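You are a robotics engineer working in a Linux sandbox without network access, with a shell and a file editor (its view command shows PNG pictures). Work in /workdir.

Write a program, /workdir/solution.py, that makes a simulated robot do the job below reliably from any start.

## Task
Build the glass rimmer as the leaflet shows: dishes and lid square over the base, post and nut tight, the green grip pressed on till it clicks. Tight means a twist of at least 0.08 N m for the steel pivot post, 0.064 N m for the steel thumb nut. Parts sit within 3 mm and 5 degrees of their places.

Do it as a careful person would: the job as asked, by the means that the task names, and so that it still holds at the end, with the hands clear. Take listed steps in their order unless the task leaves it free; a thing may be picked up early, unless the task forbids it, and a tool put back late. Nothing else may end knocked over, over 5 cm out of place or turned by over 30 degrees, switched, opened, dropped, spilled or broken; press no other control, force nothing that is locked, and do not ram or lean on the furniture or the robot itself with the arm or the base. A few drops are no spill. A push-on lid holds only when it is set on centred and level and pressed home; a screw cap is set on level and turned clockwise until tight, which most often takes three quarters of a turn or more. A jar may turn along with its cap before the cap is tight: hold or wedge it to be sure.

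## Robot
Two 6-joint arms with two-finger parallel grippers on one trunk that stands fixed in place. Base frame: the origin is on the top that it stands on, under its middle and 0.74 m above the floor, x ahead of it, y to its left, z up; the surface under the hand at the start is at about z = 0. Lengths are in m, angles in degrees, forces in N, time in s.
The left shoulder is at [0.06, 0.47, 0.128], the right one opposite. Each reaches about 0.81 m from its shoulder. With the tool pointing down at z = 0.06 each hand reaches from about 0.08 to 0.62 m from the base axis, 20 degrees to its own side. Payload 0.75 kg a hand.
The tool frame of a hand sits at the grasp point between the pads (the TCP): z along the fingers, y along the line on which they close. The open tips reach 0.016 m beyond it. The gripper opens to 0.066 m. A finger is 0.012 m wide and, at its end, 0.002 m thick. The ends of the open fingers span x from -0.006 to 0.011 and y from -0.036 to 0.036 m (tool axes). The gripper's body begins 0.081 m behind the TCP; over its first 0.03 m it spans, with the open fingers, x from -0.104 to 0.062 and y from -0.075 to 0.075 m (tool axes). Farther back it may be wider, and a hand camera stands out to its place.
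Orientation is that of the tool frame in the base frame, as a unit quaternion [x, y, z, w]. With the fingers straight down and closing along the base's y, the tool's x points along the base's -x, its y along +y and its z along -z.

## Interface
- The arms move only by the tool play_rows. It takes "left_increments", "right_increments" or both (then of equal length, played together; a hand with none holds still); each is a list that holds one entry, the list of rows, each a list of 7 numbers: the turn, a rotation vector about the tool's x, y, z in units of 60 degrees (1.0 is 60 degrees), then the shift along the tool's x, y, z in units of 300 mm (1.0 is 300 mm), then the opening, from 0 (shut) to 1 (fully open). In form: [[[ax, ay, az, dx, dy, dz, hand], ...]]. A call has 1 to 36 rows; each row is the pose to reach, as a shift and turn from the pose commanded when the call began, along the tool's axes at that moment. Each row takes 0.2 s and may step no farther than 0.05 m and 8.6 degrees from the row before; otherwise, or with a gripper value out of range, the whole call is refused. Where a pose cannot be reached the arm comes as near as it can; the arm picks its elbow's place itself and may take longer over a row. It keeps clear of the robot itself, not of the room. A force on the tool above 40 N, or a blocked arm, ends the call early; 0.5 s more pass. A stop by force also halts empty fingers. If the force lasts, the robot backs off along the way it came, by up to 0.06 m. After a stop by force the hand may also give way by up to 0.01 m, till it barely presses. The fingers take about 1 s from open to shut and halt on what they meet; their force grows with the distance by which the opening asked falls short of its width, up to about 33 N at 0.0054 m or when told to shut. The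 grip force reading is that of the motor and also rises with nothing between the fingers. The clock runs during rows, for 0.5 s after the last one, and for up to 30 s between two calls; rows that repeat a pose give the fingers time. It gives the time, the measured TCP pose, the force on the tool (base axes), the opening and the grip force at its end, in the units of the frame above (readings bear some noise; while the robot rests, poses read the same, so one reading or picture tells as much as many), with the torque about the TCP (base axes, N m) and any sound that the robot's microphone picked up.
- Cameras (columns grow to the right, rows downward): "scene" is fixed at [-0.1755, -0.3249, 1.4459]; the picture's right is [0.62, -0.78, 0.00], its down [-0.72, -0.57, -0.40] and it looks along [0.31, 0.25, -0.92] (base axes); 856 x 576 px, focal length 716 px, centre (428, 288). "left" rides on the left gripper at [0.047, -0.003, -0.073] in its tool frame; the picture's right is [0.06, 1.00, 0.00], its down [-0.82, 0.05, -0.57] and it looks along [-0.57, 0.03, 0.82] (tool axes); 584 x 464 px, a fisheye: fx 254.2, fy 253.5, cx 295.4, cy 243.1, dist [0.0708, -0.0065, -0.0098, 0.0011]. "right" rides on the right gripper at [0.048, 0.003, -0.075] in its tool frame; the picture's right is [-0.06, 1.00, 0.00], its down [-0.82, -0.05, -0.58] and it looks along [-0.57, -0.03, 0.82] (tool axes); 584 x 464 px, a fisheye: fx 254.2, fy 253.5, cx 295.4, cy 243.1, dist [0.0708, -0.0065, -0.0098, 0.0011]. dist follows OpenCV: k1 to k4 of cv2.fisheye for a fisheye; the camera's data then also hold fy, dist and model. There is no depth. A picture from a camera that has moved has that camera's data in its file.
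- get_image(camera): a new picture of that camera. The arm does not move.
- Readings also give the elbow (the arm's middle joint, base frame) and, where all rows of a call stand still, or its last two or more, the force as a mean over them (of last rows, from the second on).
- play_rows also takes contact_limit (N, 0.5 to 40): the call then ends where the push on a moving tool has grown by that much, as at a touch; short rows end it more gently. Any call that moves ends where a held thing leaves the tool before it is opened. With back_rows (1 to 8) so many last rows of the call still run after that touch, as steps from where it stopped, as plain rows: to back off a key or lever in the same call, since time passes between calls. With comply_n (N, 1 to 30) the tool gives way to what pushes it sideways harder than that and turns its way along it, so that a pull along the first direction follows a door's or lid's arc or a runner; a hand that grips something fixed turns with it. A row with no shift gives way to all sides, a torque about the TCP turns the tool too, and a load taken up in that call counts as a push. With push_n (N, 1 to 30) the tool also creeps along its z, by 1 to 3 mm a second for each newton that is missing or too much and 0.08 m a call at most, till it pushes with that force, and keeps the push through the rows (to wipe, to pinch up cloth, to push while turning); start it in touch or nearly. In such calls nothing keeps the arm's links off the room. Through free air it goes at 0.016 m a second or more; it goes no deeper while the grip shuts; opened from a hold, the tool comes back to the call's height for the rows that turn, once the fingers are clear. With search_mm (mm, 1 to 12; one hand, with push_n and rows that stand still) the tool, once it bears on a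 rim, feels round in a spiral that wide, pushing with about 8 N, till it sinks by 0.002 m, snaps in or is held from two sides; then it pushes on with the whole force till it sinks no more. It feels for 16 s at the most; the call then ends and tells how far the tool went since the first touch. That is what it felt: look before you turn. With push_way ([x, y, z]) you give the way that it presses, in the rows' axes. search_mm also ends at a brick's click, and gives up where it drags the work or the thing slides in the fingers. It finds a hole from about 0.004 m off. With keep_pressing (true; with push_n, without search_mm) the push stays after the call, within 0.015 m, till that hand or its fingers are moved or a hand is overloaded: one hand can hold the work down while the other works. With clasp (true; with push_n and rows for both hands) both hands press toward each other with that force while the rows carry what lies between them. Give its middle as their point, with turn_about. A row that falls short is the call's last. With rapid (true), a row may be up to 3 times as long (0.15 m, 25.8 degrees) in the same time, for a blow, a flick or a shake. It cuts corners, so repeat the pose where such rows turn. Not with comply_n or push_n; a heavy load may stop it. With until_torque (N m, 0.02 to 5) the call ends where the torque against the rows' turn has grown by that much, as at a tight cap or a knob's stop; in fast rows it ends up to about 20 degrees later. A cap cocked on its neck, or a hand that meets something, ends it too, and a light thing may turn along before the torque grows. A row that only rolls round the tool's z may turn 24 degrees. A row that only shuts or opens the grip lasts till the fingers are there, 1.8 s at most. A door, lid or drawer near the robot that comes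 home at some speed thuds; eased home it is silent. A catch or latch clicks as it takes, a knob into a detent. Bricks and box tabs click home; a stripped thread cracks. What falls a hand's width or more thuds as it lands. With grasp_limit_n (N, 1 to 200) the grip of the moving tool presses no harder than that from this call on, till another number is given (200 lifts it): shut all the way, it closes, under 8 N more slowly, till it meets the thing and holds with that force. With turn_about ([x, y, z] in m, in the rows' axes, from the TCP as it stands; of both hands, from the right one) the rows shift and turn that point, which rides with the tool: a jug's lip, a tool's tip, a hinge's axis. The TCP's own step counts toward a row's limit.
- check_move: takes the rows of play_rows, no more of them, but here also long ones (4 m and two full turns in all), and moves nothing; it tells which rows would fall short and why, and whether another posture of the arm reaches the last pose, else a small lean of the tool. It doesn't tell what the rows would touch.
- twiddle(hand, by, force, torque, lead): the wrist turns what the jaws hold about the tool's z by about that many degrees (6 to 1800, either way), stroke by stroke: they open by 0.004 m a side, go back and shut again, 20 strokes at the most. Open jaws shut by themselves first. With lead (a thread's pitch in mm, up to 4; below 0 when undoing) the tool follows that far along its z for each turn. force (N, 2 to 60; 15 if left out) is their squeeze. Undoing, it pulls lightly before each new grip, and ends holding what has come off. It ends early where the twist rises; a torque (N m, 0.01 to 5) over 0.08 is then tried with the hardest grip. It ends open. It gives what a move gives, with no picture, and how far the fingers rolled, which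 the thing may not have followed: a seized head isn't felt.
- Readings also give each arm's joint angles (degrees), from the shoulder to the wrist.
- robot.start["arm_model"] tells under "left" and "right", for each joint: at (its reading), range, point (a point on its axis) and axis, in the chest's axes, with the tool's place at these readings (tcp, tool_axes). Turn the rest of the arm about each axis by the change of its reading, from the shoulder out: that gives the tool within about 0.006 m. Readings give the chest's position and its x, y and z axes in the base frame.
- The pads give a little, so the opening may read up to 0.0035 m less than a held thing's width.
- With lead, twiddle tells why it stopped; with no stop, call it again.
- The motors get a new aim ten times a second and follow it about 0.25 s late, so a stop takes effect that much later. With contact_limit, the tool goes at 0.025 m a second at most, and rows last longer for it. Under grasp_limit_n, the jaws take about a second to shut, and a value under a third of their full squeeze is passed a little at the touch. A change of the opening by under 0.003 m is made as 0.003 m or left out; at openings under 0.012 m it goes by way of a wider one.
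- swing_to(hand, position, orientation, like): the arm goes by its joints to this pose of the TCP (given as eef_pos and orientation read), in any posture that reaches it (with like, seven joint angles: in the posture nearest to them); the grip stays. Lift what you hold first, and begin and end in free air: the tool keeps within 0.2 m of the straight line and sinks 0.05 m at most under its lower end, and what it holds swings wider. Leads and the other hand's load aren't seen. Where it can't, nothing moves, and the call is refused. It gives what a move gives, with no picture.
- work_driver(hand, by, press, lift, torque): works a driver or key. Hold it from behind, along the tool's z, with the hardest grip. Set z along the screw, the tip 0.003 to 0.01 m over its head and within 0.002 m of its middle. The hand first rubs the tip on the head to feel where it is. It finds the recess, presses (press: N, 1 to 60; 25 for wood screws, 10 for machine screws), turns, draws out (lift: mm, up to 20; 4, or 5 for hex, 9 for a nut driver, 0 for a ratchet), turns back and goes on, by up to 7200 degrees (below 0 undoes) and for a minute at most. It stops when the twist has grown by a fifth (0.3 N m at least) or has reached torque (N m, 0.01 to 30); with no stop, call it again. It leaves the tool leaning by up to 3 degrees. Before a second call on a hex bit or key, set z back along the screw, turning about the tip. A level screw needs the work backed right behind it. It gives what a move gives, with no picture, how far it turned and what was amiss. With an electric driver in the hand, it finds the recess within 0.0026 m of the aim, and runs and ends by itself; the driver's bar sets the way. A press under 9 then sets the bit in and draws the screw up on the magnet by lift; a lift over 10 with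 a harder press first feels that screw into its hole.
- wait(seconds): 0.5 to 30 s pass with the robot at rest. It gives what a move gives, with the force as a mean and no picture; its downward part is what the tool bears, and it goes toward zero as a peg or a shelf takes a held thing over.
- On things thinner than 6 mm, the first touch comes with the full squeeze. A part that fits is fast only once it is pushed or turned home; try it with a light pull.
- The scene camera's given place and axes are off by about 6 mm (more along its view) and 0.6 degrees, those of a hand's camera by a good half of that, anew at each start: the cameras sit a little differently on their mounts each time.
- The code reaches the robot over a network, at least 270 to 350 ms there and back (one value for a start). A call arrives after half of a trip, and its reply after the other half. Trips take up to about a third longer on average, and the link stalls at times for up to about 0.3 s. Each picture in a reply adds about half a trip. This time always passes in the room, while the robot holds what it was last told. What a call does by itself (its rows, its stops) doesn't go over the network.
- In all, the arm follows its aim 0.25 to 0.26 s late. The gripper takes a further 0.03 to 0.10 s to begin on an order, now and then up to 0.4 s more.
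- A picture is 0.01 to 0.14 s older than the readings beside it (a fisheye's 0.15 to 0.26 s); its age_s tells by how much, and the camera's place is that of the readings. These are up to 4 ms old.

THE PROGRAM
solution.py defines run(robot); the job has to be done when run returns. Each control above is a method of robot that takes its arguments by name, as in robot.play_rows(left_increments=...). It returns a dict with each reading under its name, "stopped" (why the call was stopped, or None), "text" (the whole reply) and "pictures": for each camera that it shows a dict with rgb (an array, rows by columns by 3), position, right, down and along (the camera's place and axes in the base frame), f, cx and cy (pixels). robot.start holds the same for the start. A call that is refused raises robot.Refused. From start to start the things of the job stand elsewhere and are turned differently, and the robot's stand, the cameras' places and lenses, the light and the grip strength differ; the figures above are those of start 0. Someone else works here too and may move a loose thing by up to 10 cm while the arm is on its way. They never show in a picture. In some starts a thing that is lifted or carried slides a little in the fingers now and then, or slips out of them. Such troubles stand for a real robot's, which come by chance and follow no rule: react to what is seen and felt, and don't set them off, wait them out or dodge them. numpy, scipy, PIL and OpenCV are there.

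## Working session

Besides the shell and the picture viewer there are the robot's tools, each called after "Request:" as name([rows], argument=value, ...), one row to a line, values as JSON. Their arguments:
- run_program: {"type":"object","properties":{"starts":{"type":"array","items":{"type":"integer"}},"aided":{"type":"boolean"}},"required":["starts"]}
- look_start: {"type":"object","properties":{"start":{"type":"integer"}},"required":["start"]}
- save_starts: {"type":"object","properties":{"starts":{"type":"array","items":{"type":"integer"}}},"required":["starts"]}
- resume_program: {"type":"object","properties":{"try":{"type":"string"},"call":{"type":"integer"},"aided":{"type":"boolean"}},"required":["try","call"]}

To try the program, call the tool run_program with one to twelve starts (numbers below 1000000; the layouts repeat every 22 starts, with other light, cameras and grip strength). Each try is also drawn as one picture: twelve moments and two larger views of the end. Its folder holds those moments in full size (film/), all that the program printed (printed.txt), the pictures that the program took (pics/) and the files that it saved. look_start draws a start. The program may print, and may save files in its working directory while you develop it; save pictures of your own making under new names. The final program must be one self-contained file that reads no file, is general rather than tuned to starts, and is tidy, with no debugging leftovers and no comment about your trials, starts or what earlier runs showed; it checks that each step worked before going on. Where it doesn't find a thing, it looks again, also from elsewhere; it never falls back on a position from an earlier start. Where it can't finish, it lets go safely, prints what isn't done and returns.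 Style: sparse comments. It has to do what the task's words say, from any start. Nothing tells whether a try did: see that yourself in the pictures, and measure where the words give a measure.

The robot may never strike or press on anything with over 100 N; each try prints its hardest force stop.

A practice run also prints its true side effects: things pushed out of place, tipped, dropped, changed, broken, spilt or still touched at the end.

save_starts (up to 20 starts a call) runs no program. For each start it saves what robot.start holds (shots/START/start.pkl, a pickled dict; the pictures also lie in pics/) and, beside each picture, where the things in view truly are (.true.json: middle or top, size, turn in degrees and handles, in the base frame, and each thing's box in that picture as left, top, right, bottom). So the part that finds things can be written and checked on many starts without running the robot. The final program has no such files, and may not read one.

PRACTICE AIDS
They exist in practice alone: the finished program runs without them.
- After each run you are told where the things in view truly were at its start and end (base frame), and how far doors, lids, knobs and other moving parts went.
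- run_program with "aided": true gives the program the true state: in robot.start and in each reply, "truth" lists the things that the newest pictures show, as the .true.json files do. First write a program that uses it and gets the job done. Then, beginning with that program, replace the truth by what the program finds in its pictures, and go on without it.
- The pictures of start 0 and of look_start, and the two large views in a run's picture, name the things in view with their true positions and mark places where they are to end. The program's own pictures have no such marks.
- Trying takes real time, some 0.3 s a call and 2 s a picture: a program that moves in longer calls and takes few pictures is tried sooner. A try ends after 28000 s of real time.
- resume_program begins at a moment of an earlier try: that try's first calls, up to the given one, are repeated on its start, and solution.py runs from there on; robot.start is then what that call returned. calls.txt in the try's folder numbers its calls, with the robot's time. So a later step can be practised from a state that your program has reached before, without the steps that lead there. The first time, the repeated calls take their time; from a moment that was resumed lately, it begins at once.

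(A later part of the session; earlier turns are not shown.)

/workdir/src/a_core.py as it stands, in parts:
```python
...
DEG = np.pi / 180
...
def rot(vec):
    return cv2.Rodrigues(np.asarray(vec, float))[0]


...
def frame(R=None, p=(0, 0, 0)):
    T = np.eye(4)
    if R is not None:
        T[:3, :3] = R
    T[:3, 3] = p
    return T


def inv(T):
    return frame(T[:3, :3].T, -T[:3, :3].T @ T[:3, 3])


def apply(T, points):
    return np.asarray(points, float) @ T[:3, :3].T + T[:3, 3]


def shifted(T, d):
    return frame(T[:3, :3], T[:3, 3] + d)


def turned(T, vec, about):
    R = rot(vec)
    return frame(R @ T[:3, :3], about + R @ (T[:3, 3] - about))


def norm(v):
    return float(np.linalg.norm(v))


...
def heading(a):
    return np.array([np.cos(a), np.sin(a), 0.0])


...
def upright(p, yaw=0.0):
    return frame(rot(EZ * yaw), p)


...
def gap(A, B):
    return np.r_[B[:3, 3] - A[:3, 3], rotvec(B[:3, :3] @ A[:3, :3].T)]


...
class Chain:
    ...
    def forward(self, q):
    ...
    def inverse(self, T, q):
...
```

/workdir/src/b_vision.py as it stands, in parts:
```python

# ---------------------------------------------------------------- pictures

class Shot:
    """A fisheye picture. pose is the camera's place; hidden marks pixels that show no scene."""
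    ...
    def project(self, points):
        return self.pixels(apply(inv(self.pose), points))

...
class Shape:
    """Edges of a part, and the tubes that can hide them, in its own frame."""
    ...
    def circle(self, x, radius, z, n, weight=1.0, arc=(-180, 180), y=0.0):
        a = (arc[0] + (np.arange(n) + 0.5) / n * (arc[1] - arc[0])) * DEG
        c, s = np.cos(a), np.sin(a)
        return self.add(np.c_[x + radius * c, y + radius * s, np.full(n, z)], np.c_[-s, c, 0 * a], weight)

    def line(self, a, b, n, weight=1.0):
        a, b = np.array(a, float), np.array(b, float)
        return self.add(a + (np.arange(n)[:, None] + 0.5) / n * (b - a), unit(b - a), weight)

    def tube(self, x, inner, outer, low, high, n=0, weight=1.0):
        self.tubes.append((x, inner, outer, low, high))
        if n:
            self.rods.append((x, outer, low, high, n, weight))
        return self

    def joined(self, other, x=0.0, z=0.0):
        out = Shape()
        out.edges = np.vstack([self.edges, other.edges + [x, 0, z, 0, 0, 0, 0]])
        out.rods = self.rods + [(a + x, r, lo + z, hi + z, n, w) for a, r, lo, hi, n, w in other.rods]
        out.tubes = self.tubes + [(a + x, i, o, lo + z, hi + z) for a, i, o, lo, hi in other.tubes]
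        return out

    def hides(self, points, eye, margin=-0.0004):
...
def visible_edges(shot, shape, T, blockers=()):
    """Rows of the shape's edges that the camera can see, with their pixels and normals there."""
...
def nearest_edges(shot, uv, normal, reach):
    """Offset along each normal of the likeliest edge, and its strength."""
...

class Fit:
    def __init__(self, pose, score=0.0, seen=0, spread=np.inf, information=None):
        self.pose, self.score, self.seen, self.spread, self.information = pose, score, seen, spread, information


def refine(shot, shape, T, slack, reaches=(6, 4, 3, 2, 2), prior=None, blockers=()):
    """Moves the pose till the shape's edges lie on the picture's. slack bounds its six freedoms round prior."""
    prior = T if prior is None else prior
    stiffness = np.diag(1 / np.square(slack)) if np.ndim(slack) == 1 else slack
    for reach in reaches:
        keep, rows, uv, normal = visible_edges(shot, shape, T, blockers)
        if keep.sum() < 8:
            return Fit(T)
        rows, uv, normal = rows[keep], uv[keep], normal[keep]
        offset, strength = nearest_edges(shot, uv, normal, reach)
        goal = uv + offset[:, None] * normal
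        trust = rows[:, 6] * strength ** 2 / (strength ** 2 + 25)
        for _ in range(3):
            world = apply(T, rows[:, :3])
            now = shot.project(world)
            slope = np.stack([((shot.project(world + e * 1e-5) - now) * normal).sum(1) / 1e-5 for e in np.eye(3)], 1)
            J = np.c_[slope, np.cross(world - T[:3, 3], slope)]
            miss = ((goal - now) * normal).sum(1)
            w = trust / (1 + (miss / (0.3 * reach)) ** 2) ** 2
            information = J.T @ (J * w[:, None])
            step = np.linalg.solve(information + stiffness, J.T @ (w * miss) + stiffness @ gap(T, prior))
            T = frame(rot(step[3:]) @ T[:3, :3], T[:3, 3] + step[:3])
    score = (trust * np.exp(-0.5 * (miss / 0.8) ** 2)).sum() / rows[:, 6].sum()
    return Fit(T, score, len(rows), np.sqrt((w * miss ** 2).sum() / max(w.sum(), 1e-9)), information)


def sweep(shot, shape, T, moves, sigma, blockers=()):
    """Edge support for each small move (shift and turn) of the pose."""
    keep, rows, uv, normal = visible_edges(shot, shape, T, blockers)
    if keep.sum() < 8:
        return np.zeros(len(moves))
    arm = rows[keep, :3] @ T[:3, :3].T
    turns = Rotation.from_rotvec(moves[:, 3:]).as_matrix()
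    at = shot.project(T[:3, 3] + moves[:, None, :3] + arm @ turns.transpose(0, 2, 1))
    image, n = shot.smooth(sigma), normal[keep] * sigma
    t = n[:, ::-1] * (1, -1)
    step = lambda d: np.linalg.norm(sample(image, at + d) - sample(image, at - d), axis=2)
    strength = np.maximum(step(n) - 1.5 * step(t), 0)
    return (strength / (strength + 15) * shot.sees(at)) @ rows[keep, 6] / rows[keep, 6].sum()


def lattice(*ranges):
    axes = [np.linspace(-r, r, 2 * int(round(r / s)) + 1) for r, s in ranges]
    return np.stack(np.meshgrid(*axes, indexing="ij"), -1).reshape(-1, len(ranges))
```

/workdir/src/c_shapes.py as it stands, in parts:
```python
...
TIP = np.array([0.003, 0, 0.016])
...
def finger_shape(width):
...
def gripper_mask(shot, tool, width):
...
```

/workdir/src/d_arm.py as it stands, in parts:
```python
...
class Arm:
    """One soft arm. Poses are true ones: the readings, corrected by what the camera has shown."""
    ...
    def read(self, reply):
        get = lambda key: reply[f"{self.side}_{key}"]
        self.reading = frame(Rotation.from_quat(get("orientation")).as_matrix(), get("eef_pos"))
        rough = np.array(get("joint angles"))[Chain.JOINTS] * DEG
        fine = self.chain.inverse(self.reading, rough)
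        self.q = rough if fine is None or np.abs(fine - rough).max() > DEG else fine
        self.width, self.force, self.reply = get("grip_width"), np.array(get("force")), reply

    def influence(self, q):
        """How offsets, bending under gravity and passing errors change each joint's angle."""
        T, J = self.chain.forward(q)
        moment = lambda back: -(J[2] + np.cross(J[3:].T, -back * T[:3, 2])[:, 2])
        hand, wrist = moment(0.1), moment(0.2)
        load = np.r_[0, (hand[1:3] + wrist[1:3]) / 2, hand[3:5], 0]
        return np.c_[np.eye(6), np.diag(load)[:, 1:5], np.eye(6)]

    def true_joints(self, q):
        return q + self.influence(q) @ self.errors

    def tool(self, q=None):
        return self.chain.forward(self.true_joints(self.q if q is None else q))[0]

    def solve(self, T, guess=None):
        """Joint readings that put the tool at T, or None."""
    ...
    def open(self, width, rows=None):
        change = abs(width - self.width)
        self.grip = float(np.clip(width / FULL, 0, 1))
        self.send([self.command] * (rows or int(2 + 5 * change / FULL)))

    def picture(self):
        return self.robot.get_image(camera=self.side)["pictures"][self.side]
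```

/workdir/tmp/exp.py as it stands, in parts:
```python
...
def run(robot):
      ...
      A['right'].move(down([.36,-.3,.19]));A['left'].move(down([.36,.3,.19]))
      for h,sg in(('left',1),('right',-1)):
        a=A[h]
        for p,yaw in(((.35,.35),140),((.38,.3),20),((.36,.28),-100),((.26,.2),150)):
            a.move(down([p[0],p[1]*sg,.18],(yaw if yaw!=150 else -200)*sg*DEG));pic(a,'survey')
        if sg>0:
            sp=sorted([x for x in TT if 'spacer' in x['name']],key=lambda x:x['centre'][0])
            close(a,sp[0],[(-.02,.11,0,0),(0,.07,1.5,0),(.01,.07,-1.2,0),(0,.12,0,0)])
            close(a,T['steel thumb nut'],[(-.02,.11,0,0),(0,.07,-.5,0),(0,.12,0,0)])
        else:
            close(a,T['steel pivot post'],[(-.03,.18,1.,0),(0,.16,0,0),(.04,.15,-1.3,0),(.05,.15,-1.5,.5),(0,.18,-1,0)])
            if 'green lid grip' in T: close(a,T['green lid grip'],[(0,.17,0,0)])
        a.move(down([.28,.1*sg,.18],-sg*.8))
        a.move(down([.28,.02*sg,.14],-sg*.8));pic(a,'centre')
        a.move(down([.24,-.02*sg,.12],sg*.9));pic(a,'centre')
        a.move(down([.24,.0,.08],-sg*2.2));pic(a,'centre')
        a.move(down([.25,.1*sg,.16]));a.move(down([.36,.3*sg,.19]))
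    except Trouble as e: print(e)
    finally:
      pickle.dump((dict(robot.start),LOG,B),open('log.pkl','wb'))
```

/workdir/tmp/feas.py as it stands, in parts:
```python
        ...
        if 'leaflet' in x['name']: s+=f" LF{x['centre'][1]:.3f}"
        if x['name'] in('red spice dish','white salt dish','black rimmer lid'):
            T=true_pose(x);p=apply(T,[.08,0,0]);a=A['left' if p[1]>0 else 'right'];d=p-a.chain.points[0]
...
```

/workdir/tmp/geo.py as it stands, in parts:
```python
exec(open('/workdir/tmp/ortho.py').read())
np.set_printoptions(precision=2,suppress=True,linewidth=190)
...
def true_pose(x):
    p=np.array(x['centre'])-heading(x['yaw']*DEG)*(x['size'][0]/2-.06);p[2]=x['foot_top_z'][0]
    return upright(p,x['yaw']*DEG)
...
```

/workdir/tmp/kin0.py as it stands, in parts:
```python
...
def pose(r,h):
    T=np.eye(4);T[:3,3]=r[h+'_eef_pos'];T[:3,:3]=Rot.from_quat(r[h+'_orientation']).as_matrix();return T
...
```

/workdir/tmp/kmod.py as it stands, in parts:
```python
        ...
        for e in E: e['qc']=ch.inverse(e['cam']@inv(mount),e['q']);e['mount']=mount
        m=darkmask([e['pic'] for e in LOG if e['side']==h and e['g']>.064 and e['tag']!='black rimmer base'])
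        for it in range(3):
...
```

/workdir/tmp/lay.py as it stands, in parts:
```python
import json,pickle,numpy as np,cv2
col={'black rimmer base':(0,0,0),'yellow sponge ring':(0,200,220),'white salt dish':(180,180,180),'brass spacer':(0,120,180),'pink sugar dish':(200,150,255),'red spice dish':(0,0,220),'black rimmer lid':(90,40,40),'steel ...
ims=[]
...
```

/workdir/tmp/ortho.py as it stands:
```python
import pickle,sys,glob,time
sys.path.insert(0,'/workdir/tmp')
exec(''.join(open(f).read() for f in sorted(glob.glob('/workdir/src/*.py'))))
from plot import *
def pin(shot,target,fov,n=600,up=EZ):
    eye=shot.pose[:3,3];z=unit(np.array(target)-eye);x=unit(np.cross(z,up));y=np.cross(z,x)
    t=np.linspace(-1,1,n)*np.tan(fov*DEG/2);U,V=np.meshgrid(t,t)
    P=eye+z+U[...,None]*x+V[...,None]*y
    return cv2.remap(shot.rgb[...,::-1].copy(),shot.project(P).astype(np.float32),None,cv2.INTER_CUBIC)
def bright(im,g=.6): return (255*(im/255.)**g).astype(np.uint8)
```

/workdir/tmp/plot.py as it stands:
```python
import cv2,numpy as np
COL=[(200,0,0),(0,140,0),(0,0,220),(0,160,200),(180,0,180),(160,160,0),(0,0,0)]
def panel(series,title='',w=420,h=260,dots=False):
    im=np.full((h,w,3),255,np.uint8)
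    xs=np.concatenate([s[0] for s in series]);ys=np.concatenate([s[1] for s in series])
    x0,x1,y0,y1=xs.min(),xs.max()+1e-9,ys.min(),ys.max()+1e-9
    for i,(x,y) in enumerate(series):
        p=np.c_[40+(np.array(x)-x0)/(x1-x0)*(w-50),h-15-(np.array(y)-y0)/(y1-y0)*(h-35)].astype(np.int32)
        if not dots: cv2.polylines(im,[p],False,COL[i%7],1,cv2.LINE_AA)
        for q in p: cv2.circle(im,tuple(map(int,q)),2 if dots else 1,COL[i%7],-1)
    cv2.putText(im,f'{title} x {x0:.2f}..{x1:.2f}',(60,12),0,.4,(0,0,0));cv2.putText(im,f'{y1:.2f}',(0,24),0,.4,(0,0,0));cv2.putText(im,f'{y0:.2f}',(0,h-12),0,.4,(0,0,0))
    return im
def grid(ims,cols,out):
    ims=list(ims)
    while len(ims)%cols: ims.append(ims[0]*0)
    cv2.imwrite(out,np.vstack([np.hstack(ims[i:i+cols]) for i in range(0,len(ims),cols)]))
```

View /workdir/tmp/a.png

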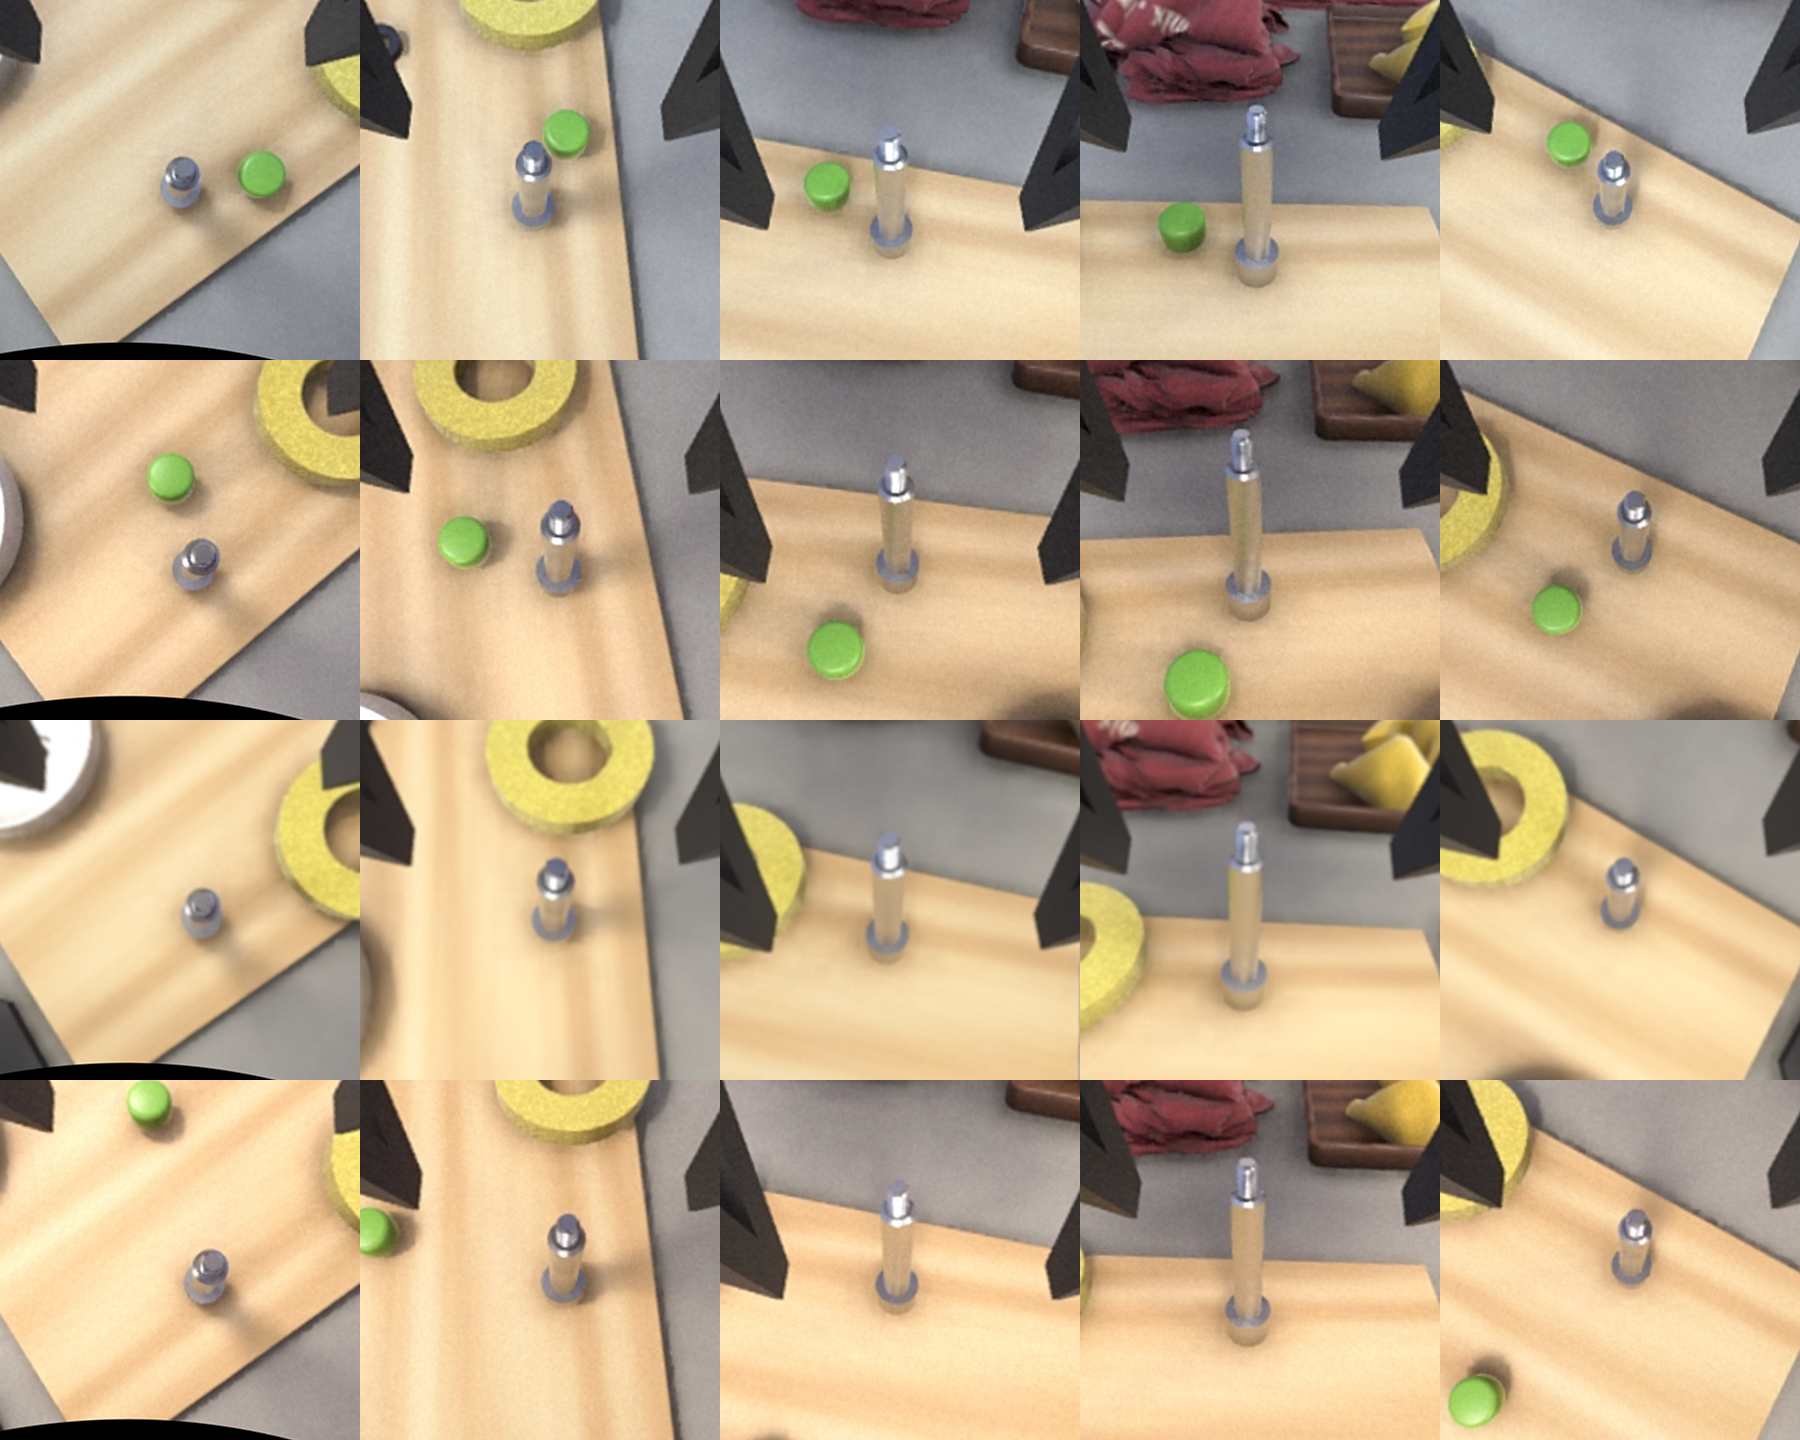

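```bash
cd /workdir && cat >> src/c_shapes.py <<'E'


RIM, ARM_LENGTH = 0.06, 0.08
PIVOT = np.array([ARM_LENGTH, 0, 0])


def eye_shape(height):
    s = Shape().tube(ARM_LENGTH, 0.0075, 0.016, 0, height).tube(0.063, 0, 0.0095, 0, height)
    for z in (0, height):
        s.circle(ARM_LENGTH, 0.016, z, 26, 1.5, (-135, 135)).circle(ARM_LENGTH, 0.0075, z, 14, 0.7)
        for y in (-0.01, 0.01):
            s.line((RIM, y, z), (0.067, y, z), 3)
    return s


def dish_shape():
    s = eye_shape(0.01).tube(0, 0.0572, RIM, 0, 0.022, 4).tube(0, 0, RIM, 0, 0.003)
    return s.circle(0, RIM, 0.022, 90).circle(0, 0.0572, 0.022, 50, 0.6).circle(0, RIM, 0, 70, 1, (12, 348))


def lid_shape():
    s = eye_shape(0.008).tube(0, 0, RIM, 0, 0.004).tube(0, 0, 0.011, 0.004, 0.015, 3, 0.5).tube(0, 0, 0.005, 0.015, 0.025, 3, 0.5)
    s.circle(0, 0.011, 0.015, 16, 0.5).circle(0, 0.011, 0.004, 16, 0.5).circle(0, 0.0045, 0.0255, 8, 0.5)
    return s.circle(0, RIM, 0.004, 90, 1, (12, 348)).circle(0, RIM, 0, 70, 1, (12, 348))


def base_shape():
    s = Shape().circle(0, RIM, 0.026, 90).circle(0, 0.0573, 0.026, 40, 0.4).circle(0, RIM, 0, 70, 1, (24, 336))
    half, end, corner = 0.019, 0.099, 0.0145
    for z in (0, 0.006):
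        for side in (-1, 1):
            s.line((RIM, side * half, z), (end - corner, side * half, z), 8)
            s.circle(end - corner, corner, z, 7, 1, (0, 90 * side), side * (half - corner))
        s.line((end, corner - half, z), (end, half - corner, z), 3)
    s.tube(ARM_LENGTH, 0, 0.0185, 0, 0.006).tube(0.068, 0, 0.0185, 0, 0.006)
    return s.tube(0, 0.0573, RIM, 0, 0.026, 4).tube(0, 0, RIM, 0, 0.005)


def stud_shape():
    return Shape().tube(0, 0, 0.004, 0.006, 0.017, 4).circle(0, 0.0035, 0.0175, 10)


def post_shape():
    s = Shape().tube(0, 0, 0.012, 0, 0.02, 4, 0.5).circle(0, 0.012, 0, 20, 0.5).circle(0, 0.012, 0.02, 30)
    s.tube(0, 0, 0.007, 0.02, 0.093, 14, 0.6).circle(0, 0.007, 0.02, 12).circle(0, 0.007, 0.093, 20)
    return s.tube(0, 0, 0.004, 0.093, 0.106, 4).circle(0, 0.0036, 0.1066, 12)


def ring_shape(outer, inner, height, n):
    s = Shape().circle(0, outer, height, n).circle(0, outer, 0, n).tube(0, inner, outer, 0, height, 3)
    return s.circle(0, inner, height, n // 2).circle(0, inner, 0, n // 2, 0.5) if inner else s


class Part:
    """A part's measures and what is known of its place. Its frame lies at the middle of its underside."""

    def __init__(self, name, shape, radius, height):
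        self.name, self.shape, self.radius, self.height = name, shape, radius, height
        self.kind = name.split()[-1]
        self.eyed = self.kind in ("base", "dish", "lid")
        self.pose = None


def rimmer_parts():
    spacer = lambda: Part("brass spacer", ring_shape(0.013, 0.0075, 0.012, 32), 0.013, 0.012)
    dish = lambda colour: Part(f"{colour} dish", dish_shape(), RIM, 0.022)
    return [Part("black base", base_shape().joined(stud_shape(), ARM_LENGTH), RIM, 0.026),
            Part("steel post", post_shape(), 0.012, 0.107),
            Part("yellow sponge", ring_shape(0.052, 0.026, 0.017, 70), 0.052, 0.017),
            dish("white"), spacer(), dish("pink"), spacer(), dish("red"), spacer(),
            Part("black lid", lid_shape(), RIM, 0.004),
            Part("steel nut", ring_shape(0.015, 0.004, 0.017, 36), 0.015, 0.017),
            Part("green grip", ring_shape(0.0137, 0, 0.0195, 36), 0.014, 0.02)]
E
python - <<'E'
s=open('/workdir/src/b_vision.py').read()
a=s.index('class Fit:');b=s.index('def sweep(')
s=s[:a]+'''class Fit:
    """A fitted pose, the share of edges that agree with it, and how strongly they pin it."""

    def __init__(self, pose, score=0.0, seen=0.0, information=None, pull=None):
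        self.pose, self.score, self.seen, self.information, self.pull = pose, score, seen, information, pull


def refine(shot, shape, T, slack, reaches=(6, 4, 3, 2, 2), prior=None, blockers=()):
    """Moves the pose till the shape's edges lie on the picture's. slack bounds its six freedoms round prior."""
    prior = T if prior is None else prior
    stiffness = np.diag(1 / np.square(slack)) if np.ndim(slack) == 1 else np.linalg.inv(slack)
    for reach in reaches:
        keep, rows, uv, normal = visible_edges(shot, shape, T, blockers)
        if keep.sum() < 8:
            return Fit(T)
        rows, uv, normal = rows[keep], uv[keep], normal[keep]
        offset, strength = nearest_edges(shot, uv, normal, reach)
        goal = uv + offset[:, None] * normal
        trust = rows[:, 6] * strength ** 2 / (strength ** 2 + 25)
        for _ in range(3):
            world = apply(T, rows[:, :3])
            now = shot.project(world[:, None] + np.vstack([np.zeros(3), np.eye(3) * 1e-5]))
            slope = ((now[:, 1:] - now[:, :1]) * normal[:, None]).sum(2) / 1e-5
            J = np.c_[slope, np.cross(world - T[:3, 3], slope)]
            miss = ((goal - now[:, 0]) * normal).sum(1)
            w = trust / (1 + (miss / (0.3 * reach)) ** 2) ** 2
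            information, pull = J.T @ (J * w[:, None]), J.T @ (w * miss)
            step = np.linalg.solve(information + stiffness, pull + stiffness @ gap(T, prior))
            T = frame(rot(step[3:]) @ T[:3, :3], T[:3, 3] + step[:3])
    score = (trust * np.exp(-0.5 * (miss / 0.8) ** 2)).sum() / rows[:, 6].sum()
    unmasked = (~shape.hides(shape.edges[:, :3], apply(inv(T), shot.pose[:3, 3]))).sum()
    return Fit(T, score, min(1.0, len(rows) / unmasked), information, pull - information @ step)


'''+s[b:]
open('/workdir/src/b_vision.py','w').write(s)
E
cat > src/e_map.py <<'E'


# ---------------------------------------------------------------- where things are

class Map:
    """A Kalman filter over the errors of both arms and the poses of the parts."""

    PASSING = np.array([0.1, 0.1, 0.15, 0.25, 0.25, 0.25]) * DEG

    def __init__(self, arms, parts):
        self.arms, self.parts = arms, parts
        self.slots = {id(a): np.arange(19) + 19 * i for i, a in enumerate(arms)}
        self.slots.update({id(p): np.arange(6) + 19 * len(arms) + 6 * i for i, p in enumerate(parts)})
        doubt = np.r_[[2 * DEG] * 6, [0.06] * 4, self.PASSING, [0.3 * DEG] * 3]
        self.P = np.diag(np.r_[np.tile(doubt, len(arms)), np.ones(6 * len(parts))] ** 2)
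        self.last = {a.side: a.q for a in arms}

    def fit_mount(self, arm, picture):
        """Finds how the camera sits on the hand from the outline of the open fingers."""
        shot, shape = Shot(picture), finger_shape(arm.width)
        shot.pose = inv(arm.reading) @ shot.pose
        moves = np.pad(lattice((0.012, 0.0015), (0.009, 0.0015), (0.015, 0.0015)), ((0, 0), (0, 3)))
        rough = frame(None, moves[sweep(shot, shape, np.eye(4), moves, 2).argmax(), :3])
        fit = refine(shot, shape, rough, [0.01] * 3 + [0.004] * 3)
        arm.nominal, arm.mount = shot.pose, inv(fit.pose) @ shot.pose
        return fit.score > 0.75

    def shoot(self, arm):
        for _ in range(4):
            shot, before = Shot(arm.picture()), arm.reading
            arm.reading = shot.pose @ inv(arm.nominal)
            moved = gap(before, arm.reading)
            if norm(moved[:3]) < 0.0006 and norm(moved[3:]) < 0.25 * DEG:
                break
        q = arm.chain.inverse(arm.reading, arm.q)
        arm.q = arm.q if q is None else q
        kept = 0.98 * np.exp(-norm(arm.q - self.last[arm.side]) / (120 * DEG))
        self.last[arm.side], i = arm.q, self.slots[id(arm)][10:16]
        arm.errors[10:] *= kept
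        self.P[i] *= kept
        self.P[:, i] *= kept
        self.P[i, i] += (1 - kept ** 2) * self.PASSING ** 2
        shot.arm, shot.pose = arm, arm.tool() @ arm.mount
        shot.hidden = gripper_mask(shot, arm.tool(), arm.width)
        return shot

    def put(self, part, pose, doubt):
        part.pose, i = pose, self.slots[id(part)]
        self.P[i], self.P[:, i] = 0, 0
        self.P[i, i] = np.square(doubt)

    def loosen(self, part, doubt):
        i = self.slots[id(part)]
        self.P[i, i] += np.square(doubt)

    def link(self, arm, point, part=None):
        """How each unknown moves a thing at this point as the arm's camera sees it."""
        T, J = arm.chain.forward(arm.true_joints(arm.q))
        mount = np.vstack([np.cross(T[:3, :3].T, T[:3, 3] - apply(T, TIP)).T, T[:3, :3]])
        twist = np.c_[J @ arm.influence(arm.q), mount]
        twist[:3] += np.cross(twist[3:].T, point - T[:3, 3]).T
        H = np.zeros((6, len(self.P)))
        H[:, self.slots[id(arm)]] = -twist
        if part is not None:
            H[:, self.slots[id(part)]] = np.eye(6)
        return H

    def doubt(self, arm, part):
        H = self.link(arm, part.pose[:3, 3], part)
        return H @ self.P @ H.T

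    def absorb(self, shot, part, fit):
        """Takes in a fit of the part. Edges are never quite true, least of all for a small thing's distance."""
        H = self.link(shot.arm, part.pose[:3, 3], part)
        ray = fit.pose[:3, 3] - shot.pose[:3, 3]
        size = max(part.radius, 0.3 * part.height)
        floor = np.diag([0.0002] * 3 + [0.002 * norm(ray) / size] * 3) ** 2
        floor[:3, :3] += np.outer(ray, ray) * (0.4 * norm(ray) / (size * shot.focal[0])) ** 2
        soften = np.linalg.inv(np.eye(6) + fit.information @ floor)
        information = soften @ fit.information
        evidence = soften @ (fit.information @ gap(part.pose, fit.pose) + fit.pull)
        gain = self.P @ H.T @ np.linalg.inv(np.eye(6) + information @ H @ self.P @ H.T)
        self.P = self.P - gain @ information @ H @ self.P
        self.P = (self.P + self.P.T) / 2
        self.shift(gain @ evidence)
        shot.pose = shot.arm.tool() @ shot.arm.mount

    def shift(self, step):
        for arm in self.arms:
            d = step[self.slots[id(arm)]]
            arm.errors += d[:16]
            arm.mount = turned(arm.mount, d[16:], TIP)
        for part in self.parts:
            if part.pose is not None:
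                d = step[self.slots[id(part)]]
                part.pose = frame(rot(d[3:]) @ part.pose[:3, :3], part.pose[:3, 3] + d[:3])


def search(shot, shape, T, doubt, blockers=(), starts=3):
    """Tries the shape all over the range of doubt round T and refines the best guesses."""
    spread, axes = np.linalg.eigh(doubt[:3, :3])
    pixel = norm(T[:3, 3] - shot.pose[:3, 3]) / shot.focal[0]
    reach = np.clip(3 * np.sqrt(spread), 1e-5, 0.03)
    step = max(2.5 * pixel, (reach.prod() / 250) ** (1 / 3))
    moves = lattice(*[(r, step) if r > step / 2 else (0, 1) for r in reach]) @ axes.T
    support = sweep(shot, shape, T, np.pad(moves, ((0, 0), (0, 3))), float(np.clip(round(0.7 * step / pixel), 2, 5)), blockers)
    fits = []
    for _ in range(starts):
        i = support.argmax()
        if support[i] < 0:
            break
        reaches = (8, 6, 4, 3, 2, 2) if step > 3 * pixel else (5, 4, 3, 2, 2)
        fits.append(refine(shot, shape, shifted(T, moves[i]), doubt, reaches, T, blockers))
        support[np.linalg.norm(moves - moves[i], axis=1) < 1.5 * step] = -1
    return max(fits, key=lambda f: f.score)
E
cat > tmp/rep.py <<'E'
exec(open('/workdir/tmp/ortho.py').read())
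np.set_printoptions(precision=2,suppress=True,linewidth=190)
NAMES={'black rimmer base':'black base','steel pivot post':'steel post','yellow sponge ring':'yellow sponge','white salt dish':'white dish','pink sugar dish':'pink dish','red spice dish':'red dish','black rimmer lid':'black lid','steel thumb nut':'steel nut','green lid grip':'green grip','brass spacer':'brass spacer'}
RUNS=['010_start17','011_start16']+[f'012_start{s}' for s in(0,4,10,13,42,31)]
def tpose(x):
    p=np.array(x['centre']);
    if x['size'][0]>.15: p=p-heading(x['yaw']*DEG)*(x['size'][0]/2-.06)
    p[2]-=x['size'][2]/2
    if not x['tilt']: p[2]=x['foot_top_z'][0]
    return upright(p,x['yaw']*DEG)
def overlay(shot,shape,T,im=None,col=(0,255,0),sc=2,blockers=()):
    if im is None:
        im=bright(shot.rgb[...,::-1].copy(),.7); im[shot.hidden>0]//=2; im=cv2.resize(im,None,fx=sc,fy=sc,interpolation=cv2.INTER_CUBIC)
    keep,rows,uv,n=visible_edges(shot,shape,T,blockers)
    for p in uv[keep]: cv2.circle(im,tuple(np.rint(((p+.5)*sc-.5)*8).astype(int).tolist()),6,col,-1,cv2.LINE_AA,3)
    return im
def zoom(shot,shape,T,n=220,txt='',blockers=(),pad=1.25):
    uv=shot.project(apply(T,shape.edges[:,:3]));c=(uv.min(0)+uv.max(0))/2;r=min((uv.max(0)-uv.min(0)).max()/2*pad+4,300);k=-n/2/r
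    M=np.array([[k,0,n/2-c[0]*k],[0,k,n/2-c[1]*k]]);im=cv2.warpAffine(bright(shot.rgb[...,::-1].copy(),.75),M,(n,n),flags=cv2.INTER_CUBIC)
    keep,rows,uv,_=visible_edges(shot,shape,T,blockers)
    for p in uv[keep]*k+M[:,2]: cv2.circle(im,tuple(np.rint(p*8).astype(int).tolist()),7,(0,0,255) if im[n//2,n//2,1]>1.3*im[n//2,n//2,2] else (0,255,0),-1,cv2.LINE_AA,3)
    cv2.putText(im,txt,(2,12),0,.42,(0,0,0),3);cv2.putText(im,txt,(2,12),0,.42,(255,255,255),1);return im
def sheet(ims,cols=8,out='/workdir/tmp/a.png'):
    ims=list(ims)
    while len(ims)%cols: ims.append(ims[0]*0)
    cv2.imwrite(out,np.vstack([np.hstack(ims[i:i+cols]) for i in range(0,len(ims),cols)]))
class Replay:
    def __init__(s,run):
        s.start,s.LOG,_=pickle.load(open(f'/workdir/runs/{run}/log.pkl','rb'))
        s.arms={h:Arm(s,h) for h in('left','right')};s.parts=rimmer_parts();s.map=Map(list(s.arms.values()),s.parts)
        for h,a in s.arms.items(): s.map.fit_mount(a,s.start['pictures'][h])
        T=[x for x in s.start['truth'] if x['name'] in NAMES];s.truth={}
        for p in s.parts:
            for x in T:
                if NAMES[x['name']]==p.name: T.remove(x);s.truth[id(p)]=x;break
    def shot(s,e):
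        a=s.arms[e['side']];a.q=e['q'];a.reading=e['T'];a.width=e['g'];a.picture=lambda:e['pic'];return s.map.shoot(a)
E
cat > tmp/t1.py <<'E'
exec(open('/workdir/tmp/rep.py').read())
OUT=[]
for run in RUNS:
    R=Replay(run);M=R.map;t0=time.time()
    for p in R.parts:
        x=R.truth.get(id(p))
        if x and not x['tilt']: M.put(p,tpose(x),[.0004,.0004,.0003,.002,.002,.01])
    E=sorted(R.LOG,key=lambda e:e['tag']!='centre')
    for rep in range(2):
      for e in E:
        if e['tag']=='leaflet': continue
        s=R.shot(e)
        for p in sorted([p for p in R.parts if p.pose is not None],key=lambda p:-p.radius+.05*norm(p.pose[:3,3]-s.pose[:3,3])):
            ray=p.pose[:3,3]-s.pose[:3,3]
            if norm(ray[:2])>.25 or visible_edges(s,p.shape,p.pose)[0].sum()<25: continue
            S=M.doubt(s.arm,p);f=search(s,p.shape,p.pose,S);g=gap(p.pose,f.pose)
            if f.seen>.5 and f.score>.55: M.absorb(s,p,f)
            if rep and f.seen>.5: OUT.append(dict(run=run,e=R.LOG.index(e) if 0 else [i for i,l in enumerate(R.LOG) if l is e][0],name=p.name,score=f.score,seen=f.seen,cam=s.pose,pose=p.pose,fit=f.pose,g=g,hidden=np.packbits(s.hidden),sd=np.sqrt(np.diag(S))))
    print(run,round(time.time()-t0),*[(a.errors[:6]/DEG,a.errors[6:10]/DEG) for a in R.arms.values()])
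pickle.dump(OUT,open('tmp/fits.pkl','wb'))
for n in sorted({o['name'] for o in OUT}):
    O=[o for o in OUT if o['name']==n];g=np.array([o['g'] for o in O])
    print(n,len(O),'score',np.percentile([o['score'] for o in O],[0,10,50,90]),'innov',g.std(0)[:3]*1e3,g.std(0)[3:]/DEG,'mean z',round(g[:,2].mean()*1e3,2),'pred',np.mean([o['sd'] for o in O],0)[:3]*1e3)
E
python tmp/t1.py
```

```text
010_start17 2 (array([ 1.63, -1.19,  0.61, -1.2 , -2.92, -2.03]), array([ 1.3 ,  1.05, -0.06, -0.02])) (array([ 1.38,  0.08, -0.42, -2.89, -0.35, -0.71]), array([-0.17,  0.35,  0.09, -0.07]))
011_start16 5 (array([ 1.27,  0.83, -0.85, -2.93,  0.11, -0.11]), array([-0.45,  0.43, -0.27,  0.08])) (array([ 0.08,  0.  ,  0.12, -0.24,  0.47,  2.86]), array([ 0.14, -1.12, -2.66, -0.74]))
012_start0 4 (array([ 0.56,  0.96, -0.51, -2.75,  0.77, -0.37]), array([-1.35, -0.21, -0.18, -0.1 ])) (array([-0.69, -0.97,  0.69,  2.37, -0.95,  4.75]), array([ 0.94, -0.32,  2.7 , -0.57]))
012_start4 4 (array([-0.74, -0.3 ,  0.15,  0.68,  0.57,  5.05]), array([ 0.24, -0.49,  0.02, -0.26])) (array([-1.13,  2.12, -1.23,  1.79,  2.41,  2.8 ]), array([-3.32, -0.38, -6.68, -0.68]))
012_start10 4 (array([-0.47,  0.25, -0.1 ,  0.59,  0.47, -0.86]), array([-0.77, -0.16,  0.03, -0.16])) (array([ 0.47,  0.35, -0.34, -1.43, -0.09, -0.44]), array([-0.84,  0.45, -1.56,  1.48]))
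012_start13 4 (array([ 2.92, -1.05,  0.84, -4.8 , -3.27,  0.15]), array([ 1.64, -0.7 ,  0.28,  0.33])) (array([-1.13, -0.11, -0.26,  3.05, -0.  , -1.13]), array([-0.62,  1.21,  0.89,  0.23]))
012_start42 4 (array([ 0.31,  0.35,  0.21, -0.85,  0.31,  0.66]), array([-0.23, -1.5 , -0.06,  0.09])) (array([-1.2 ,  0.43, -0.38,  3.03,  0.61,  3.81]), array([-2.09,  0.85,  0.76,  0.65]))
012_start31 4 (array([-0.22,  0.36, -0.55,  0.62,  0.88, -0.76]), array([-0.64,  0.46,  0.06, -0.02])) (array([-0.1 , -1.44,  1.3 ,  2.07, -1.36, -0.09]), array([ 1.81, -1.46,  4.09, -2.41]))
black base 79 score [0.38 0.5  0.65 0.74] innov [1.19 1.25 0.97] [0.2  0.14 0.16] mean z -0.18 pred [1.55 1.51 1.41]
black lid 38 score [0.36 0.62 0.72 0.8 ] innov [0.87 0.91 0.66] [0.12 0.13 0.13] mean z 0.24 pred [1.72 1.54 1.41]
brass spacer 156 score [0.42 0.62 0.73 0.82] innov [0.31 0.43 0.33] [0.07 0.05 0.06] mean z -0.08 pred [0.65 0.62 0.75]
green grip 44 score [0.41 0.49 0.58 0.67] innov [0.24 0.46 0.22] [0.06 0.04 0.06] mean z -0.09 pred [0.62 0.55 0.71]
pink dish 37 score [0.5  0.54 0.65 0.74] innov [1.29 1.14 0.51] [0.16 0.16 0.16] mean z -0.19 pred [1.65 1.5  1.15]
red dish 28 score [0.46 0.51 0.61 0.68] innov [0.5  0.78 0.44] [0.09 0.08 0.2 ] mean z 0.09 pred [0.97 1.11 0.93]
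steel nut 51 score [0.33 0.44 0.51 0.62] innov [0.57 0.61 0.38] [0.08 0.08 0.06] mean z -0.05 pred [0.86 0.83 0.88]
steel post 58 score [0.55 0.61 0.66 0.74] innov [0.4  0.33 0.29] [0.06 0.07 0.07] mean z -0.17 pred [0.52 0.56 0.69]
white dish 23 score [0.36 0.51 0.66 0.76] innov [1.13 1.15 0.59] [0.15 0.18 0.12] mean z 0.02 pred [1.66 1.59 1.01]
yellow sponge 44 score [0.64 0.72 0.8  0.83] innov [0.63 0.75 0.47] [0.08 0.09 0.07] mean z -0.11 pred [1.26 1.08 1.17]
```

```bash
cd /workdir && cat > tmp/t2.py <<'E'
exec(open('/workdir/tmp/rep.py').read())
OUT=pickle.load(open('tmp/fits.pkl','rb'));P={p.name:p for p in rimmer_parts()};LOGS={r:pickle.load(open(f'runs/{r}/log.pkl','rb'))[1] for r in RUNS}
def shot_of(o):
    s=Shot(LOGS[o['run']][o['e']]['pic']);s.pose=o['cam'];s.hidden=np.unpackbits(o['hidden']).reshape(s.hidden.shape);return s
if __name__=='__main__':
  ims=[]
  for n in ('black base','brass spacer','steel nut','green grip','steel post','white dish'):
    O=sorted([o for o in OUT if o['name']==n],key=lambda o:o['score'])
    near=sorted(O,key=lambda o:norm(o['cam'][:3,3]-o['pose'][:3,3]))
    for o in O[:3]+near[:4]: ims.append(zoom(shot_of(o),P[n].shape,o['fit'],250,f"{o['run'][4:]} {o['e']} {o['score']:.2f}"))
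  sheet(ims,7)
E
python tmp/t2.py
```

```text
(no output)
```

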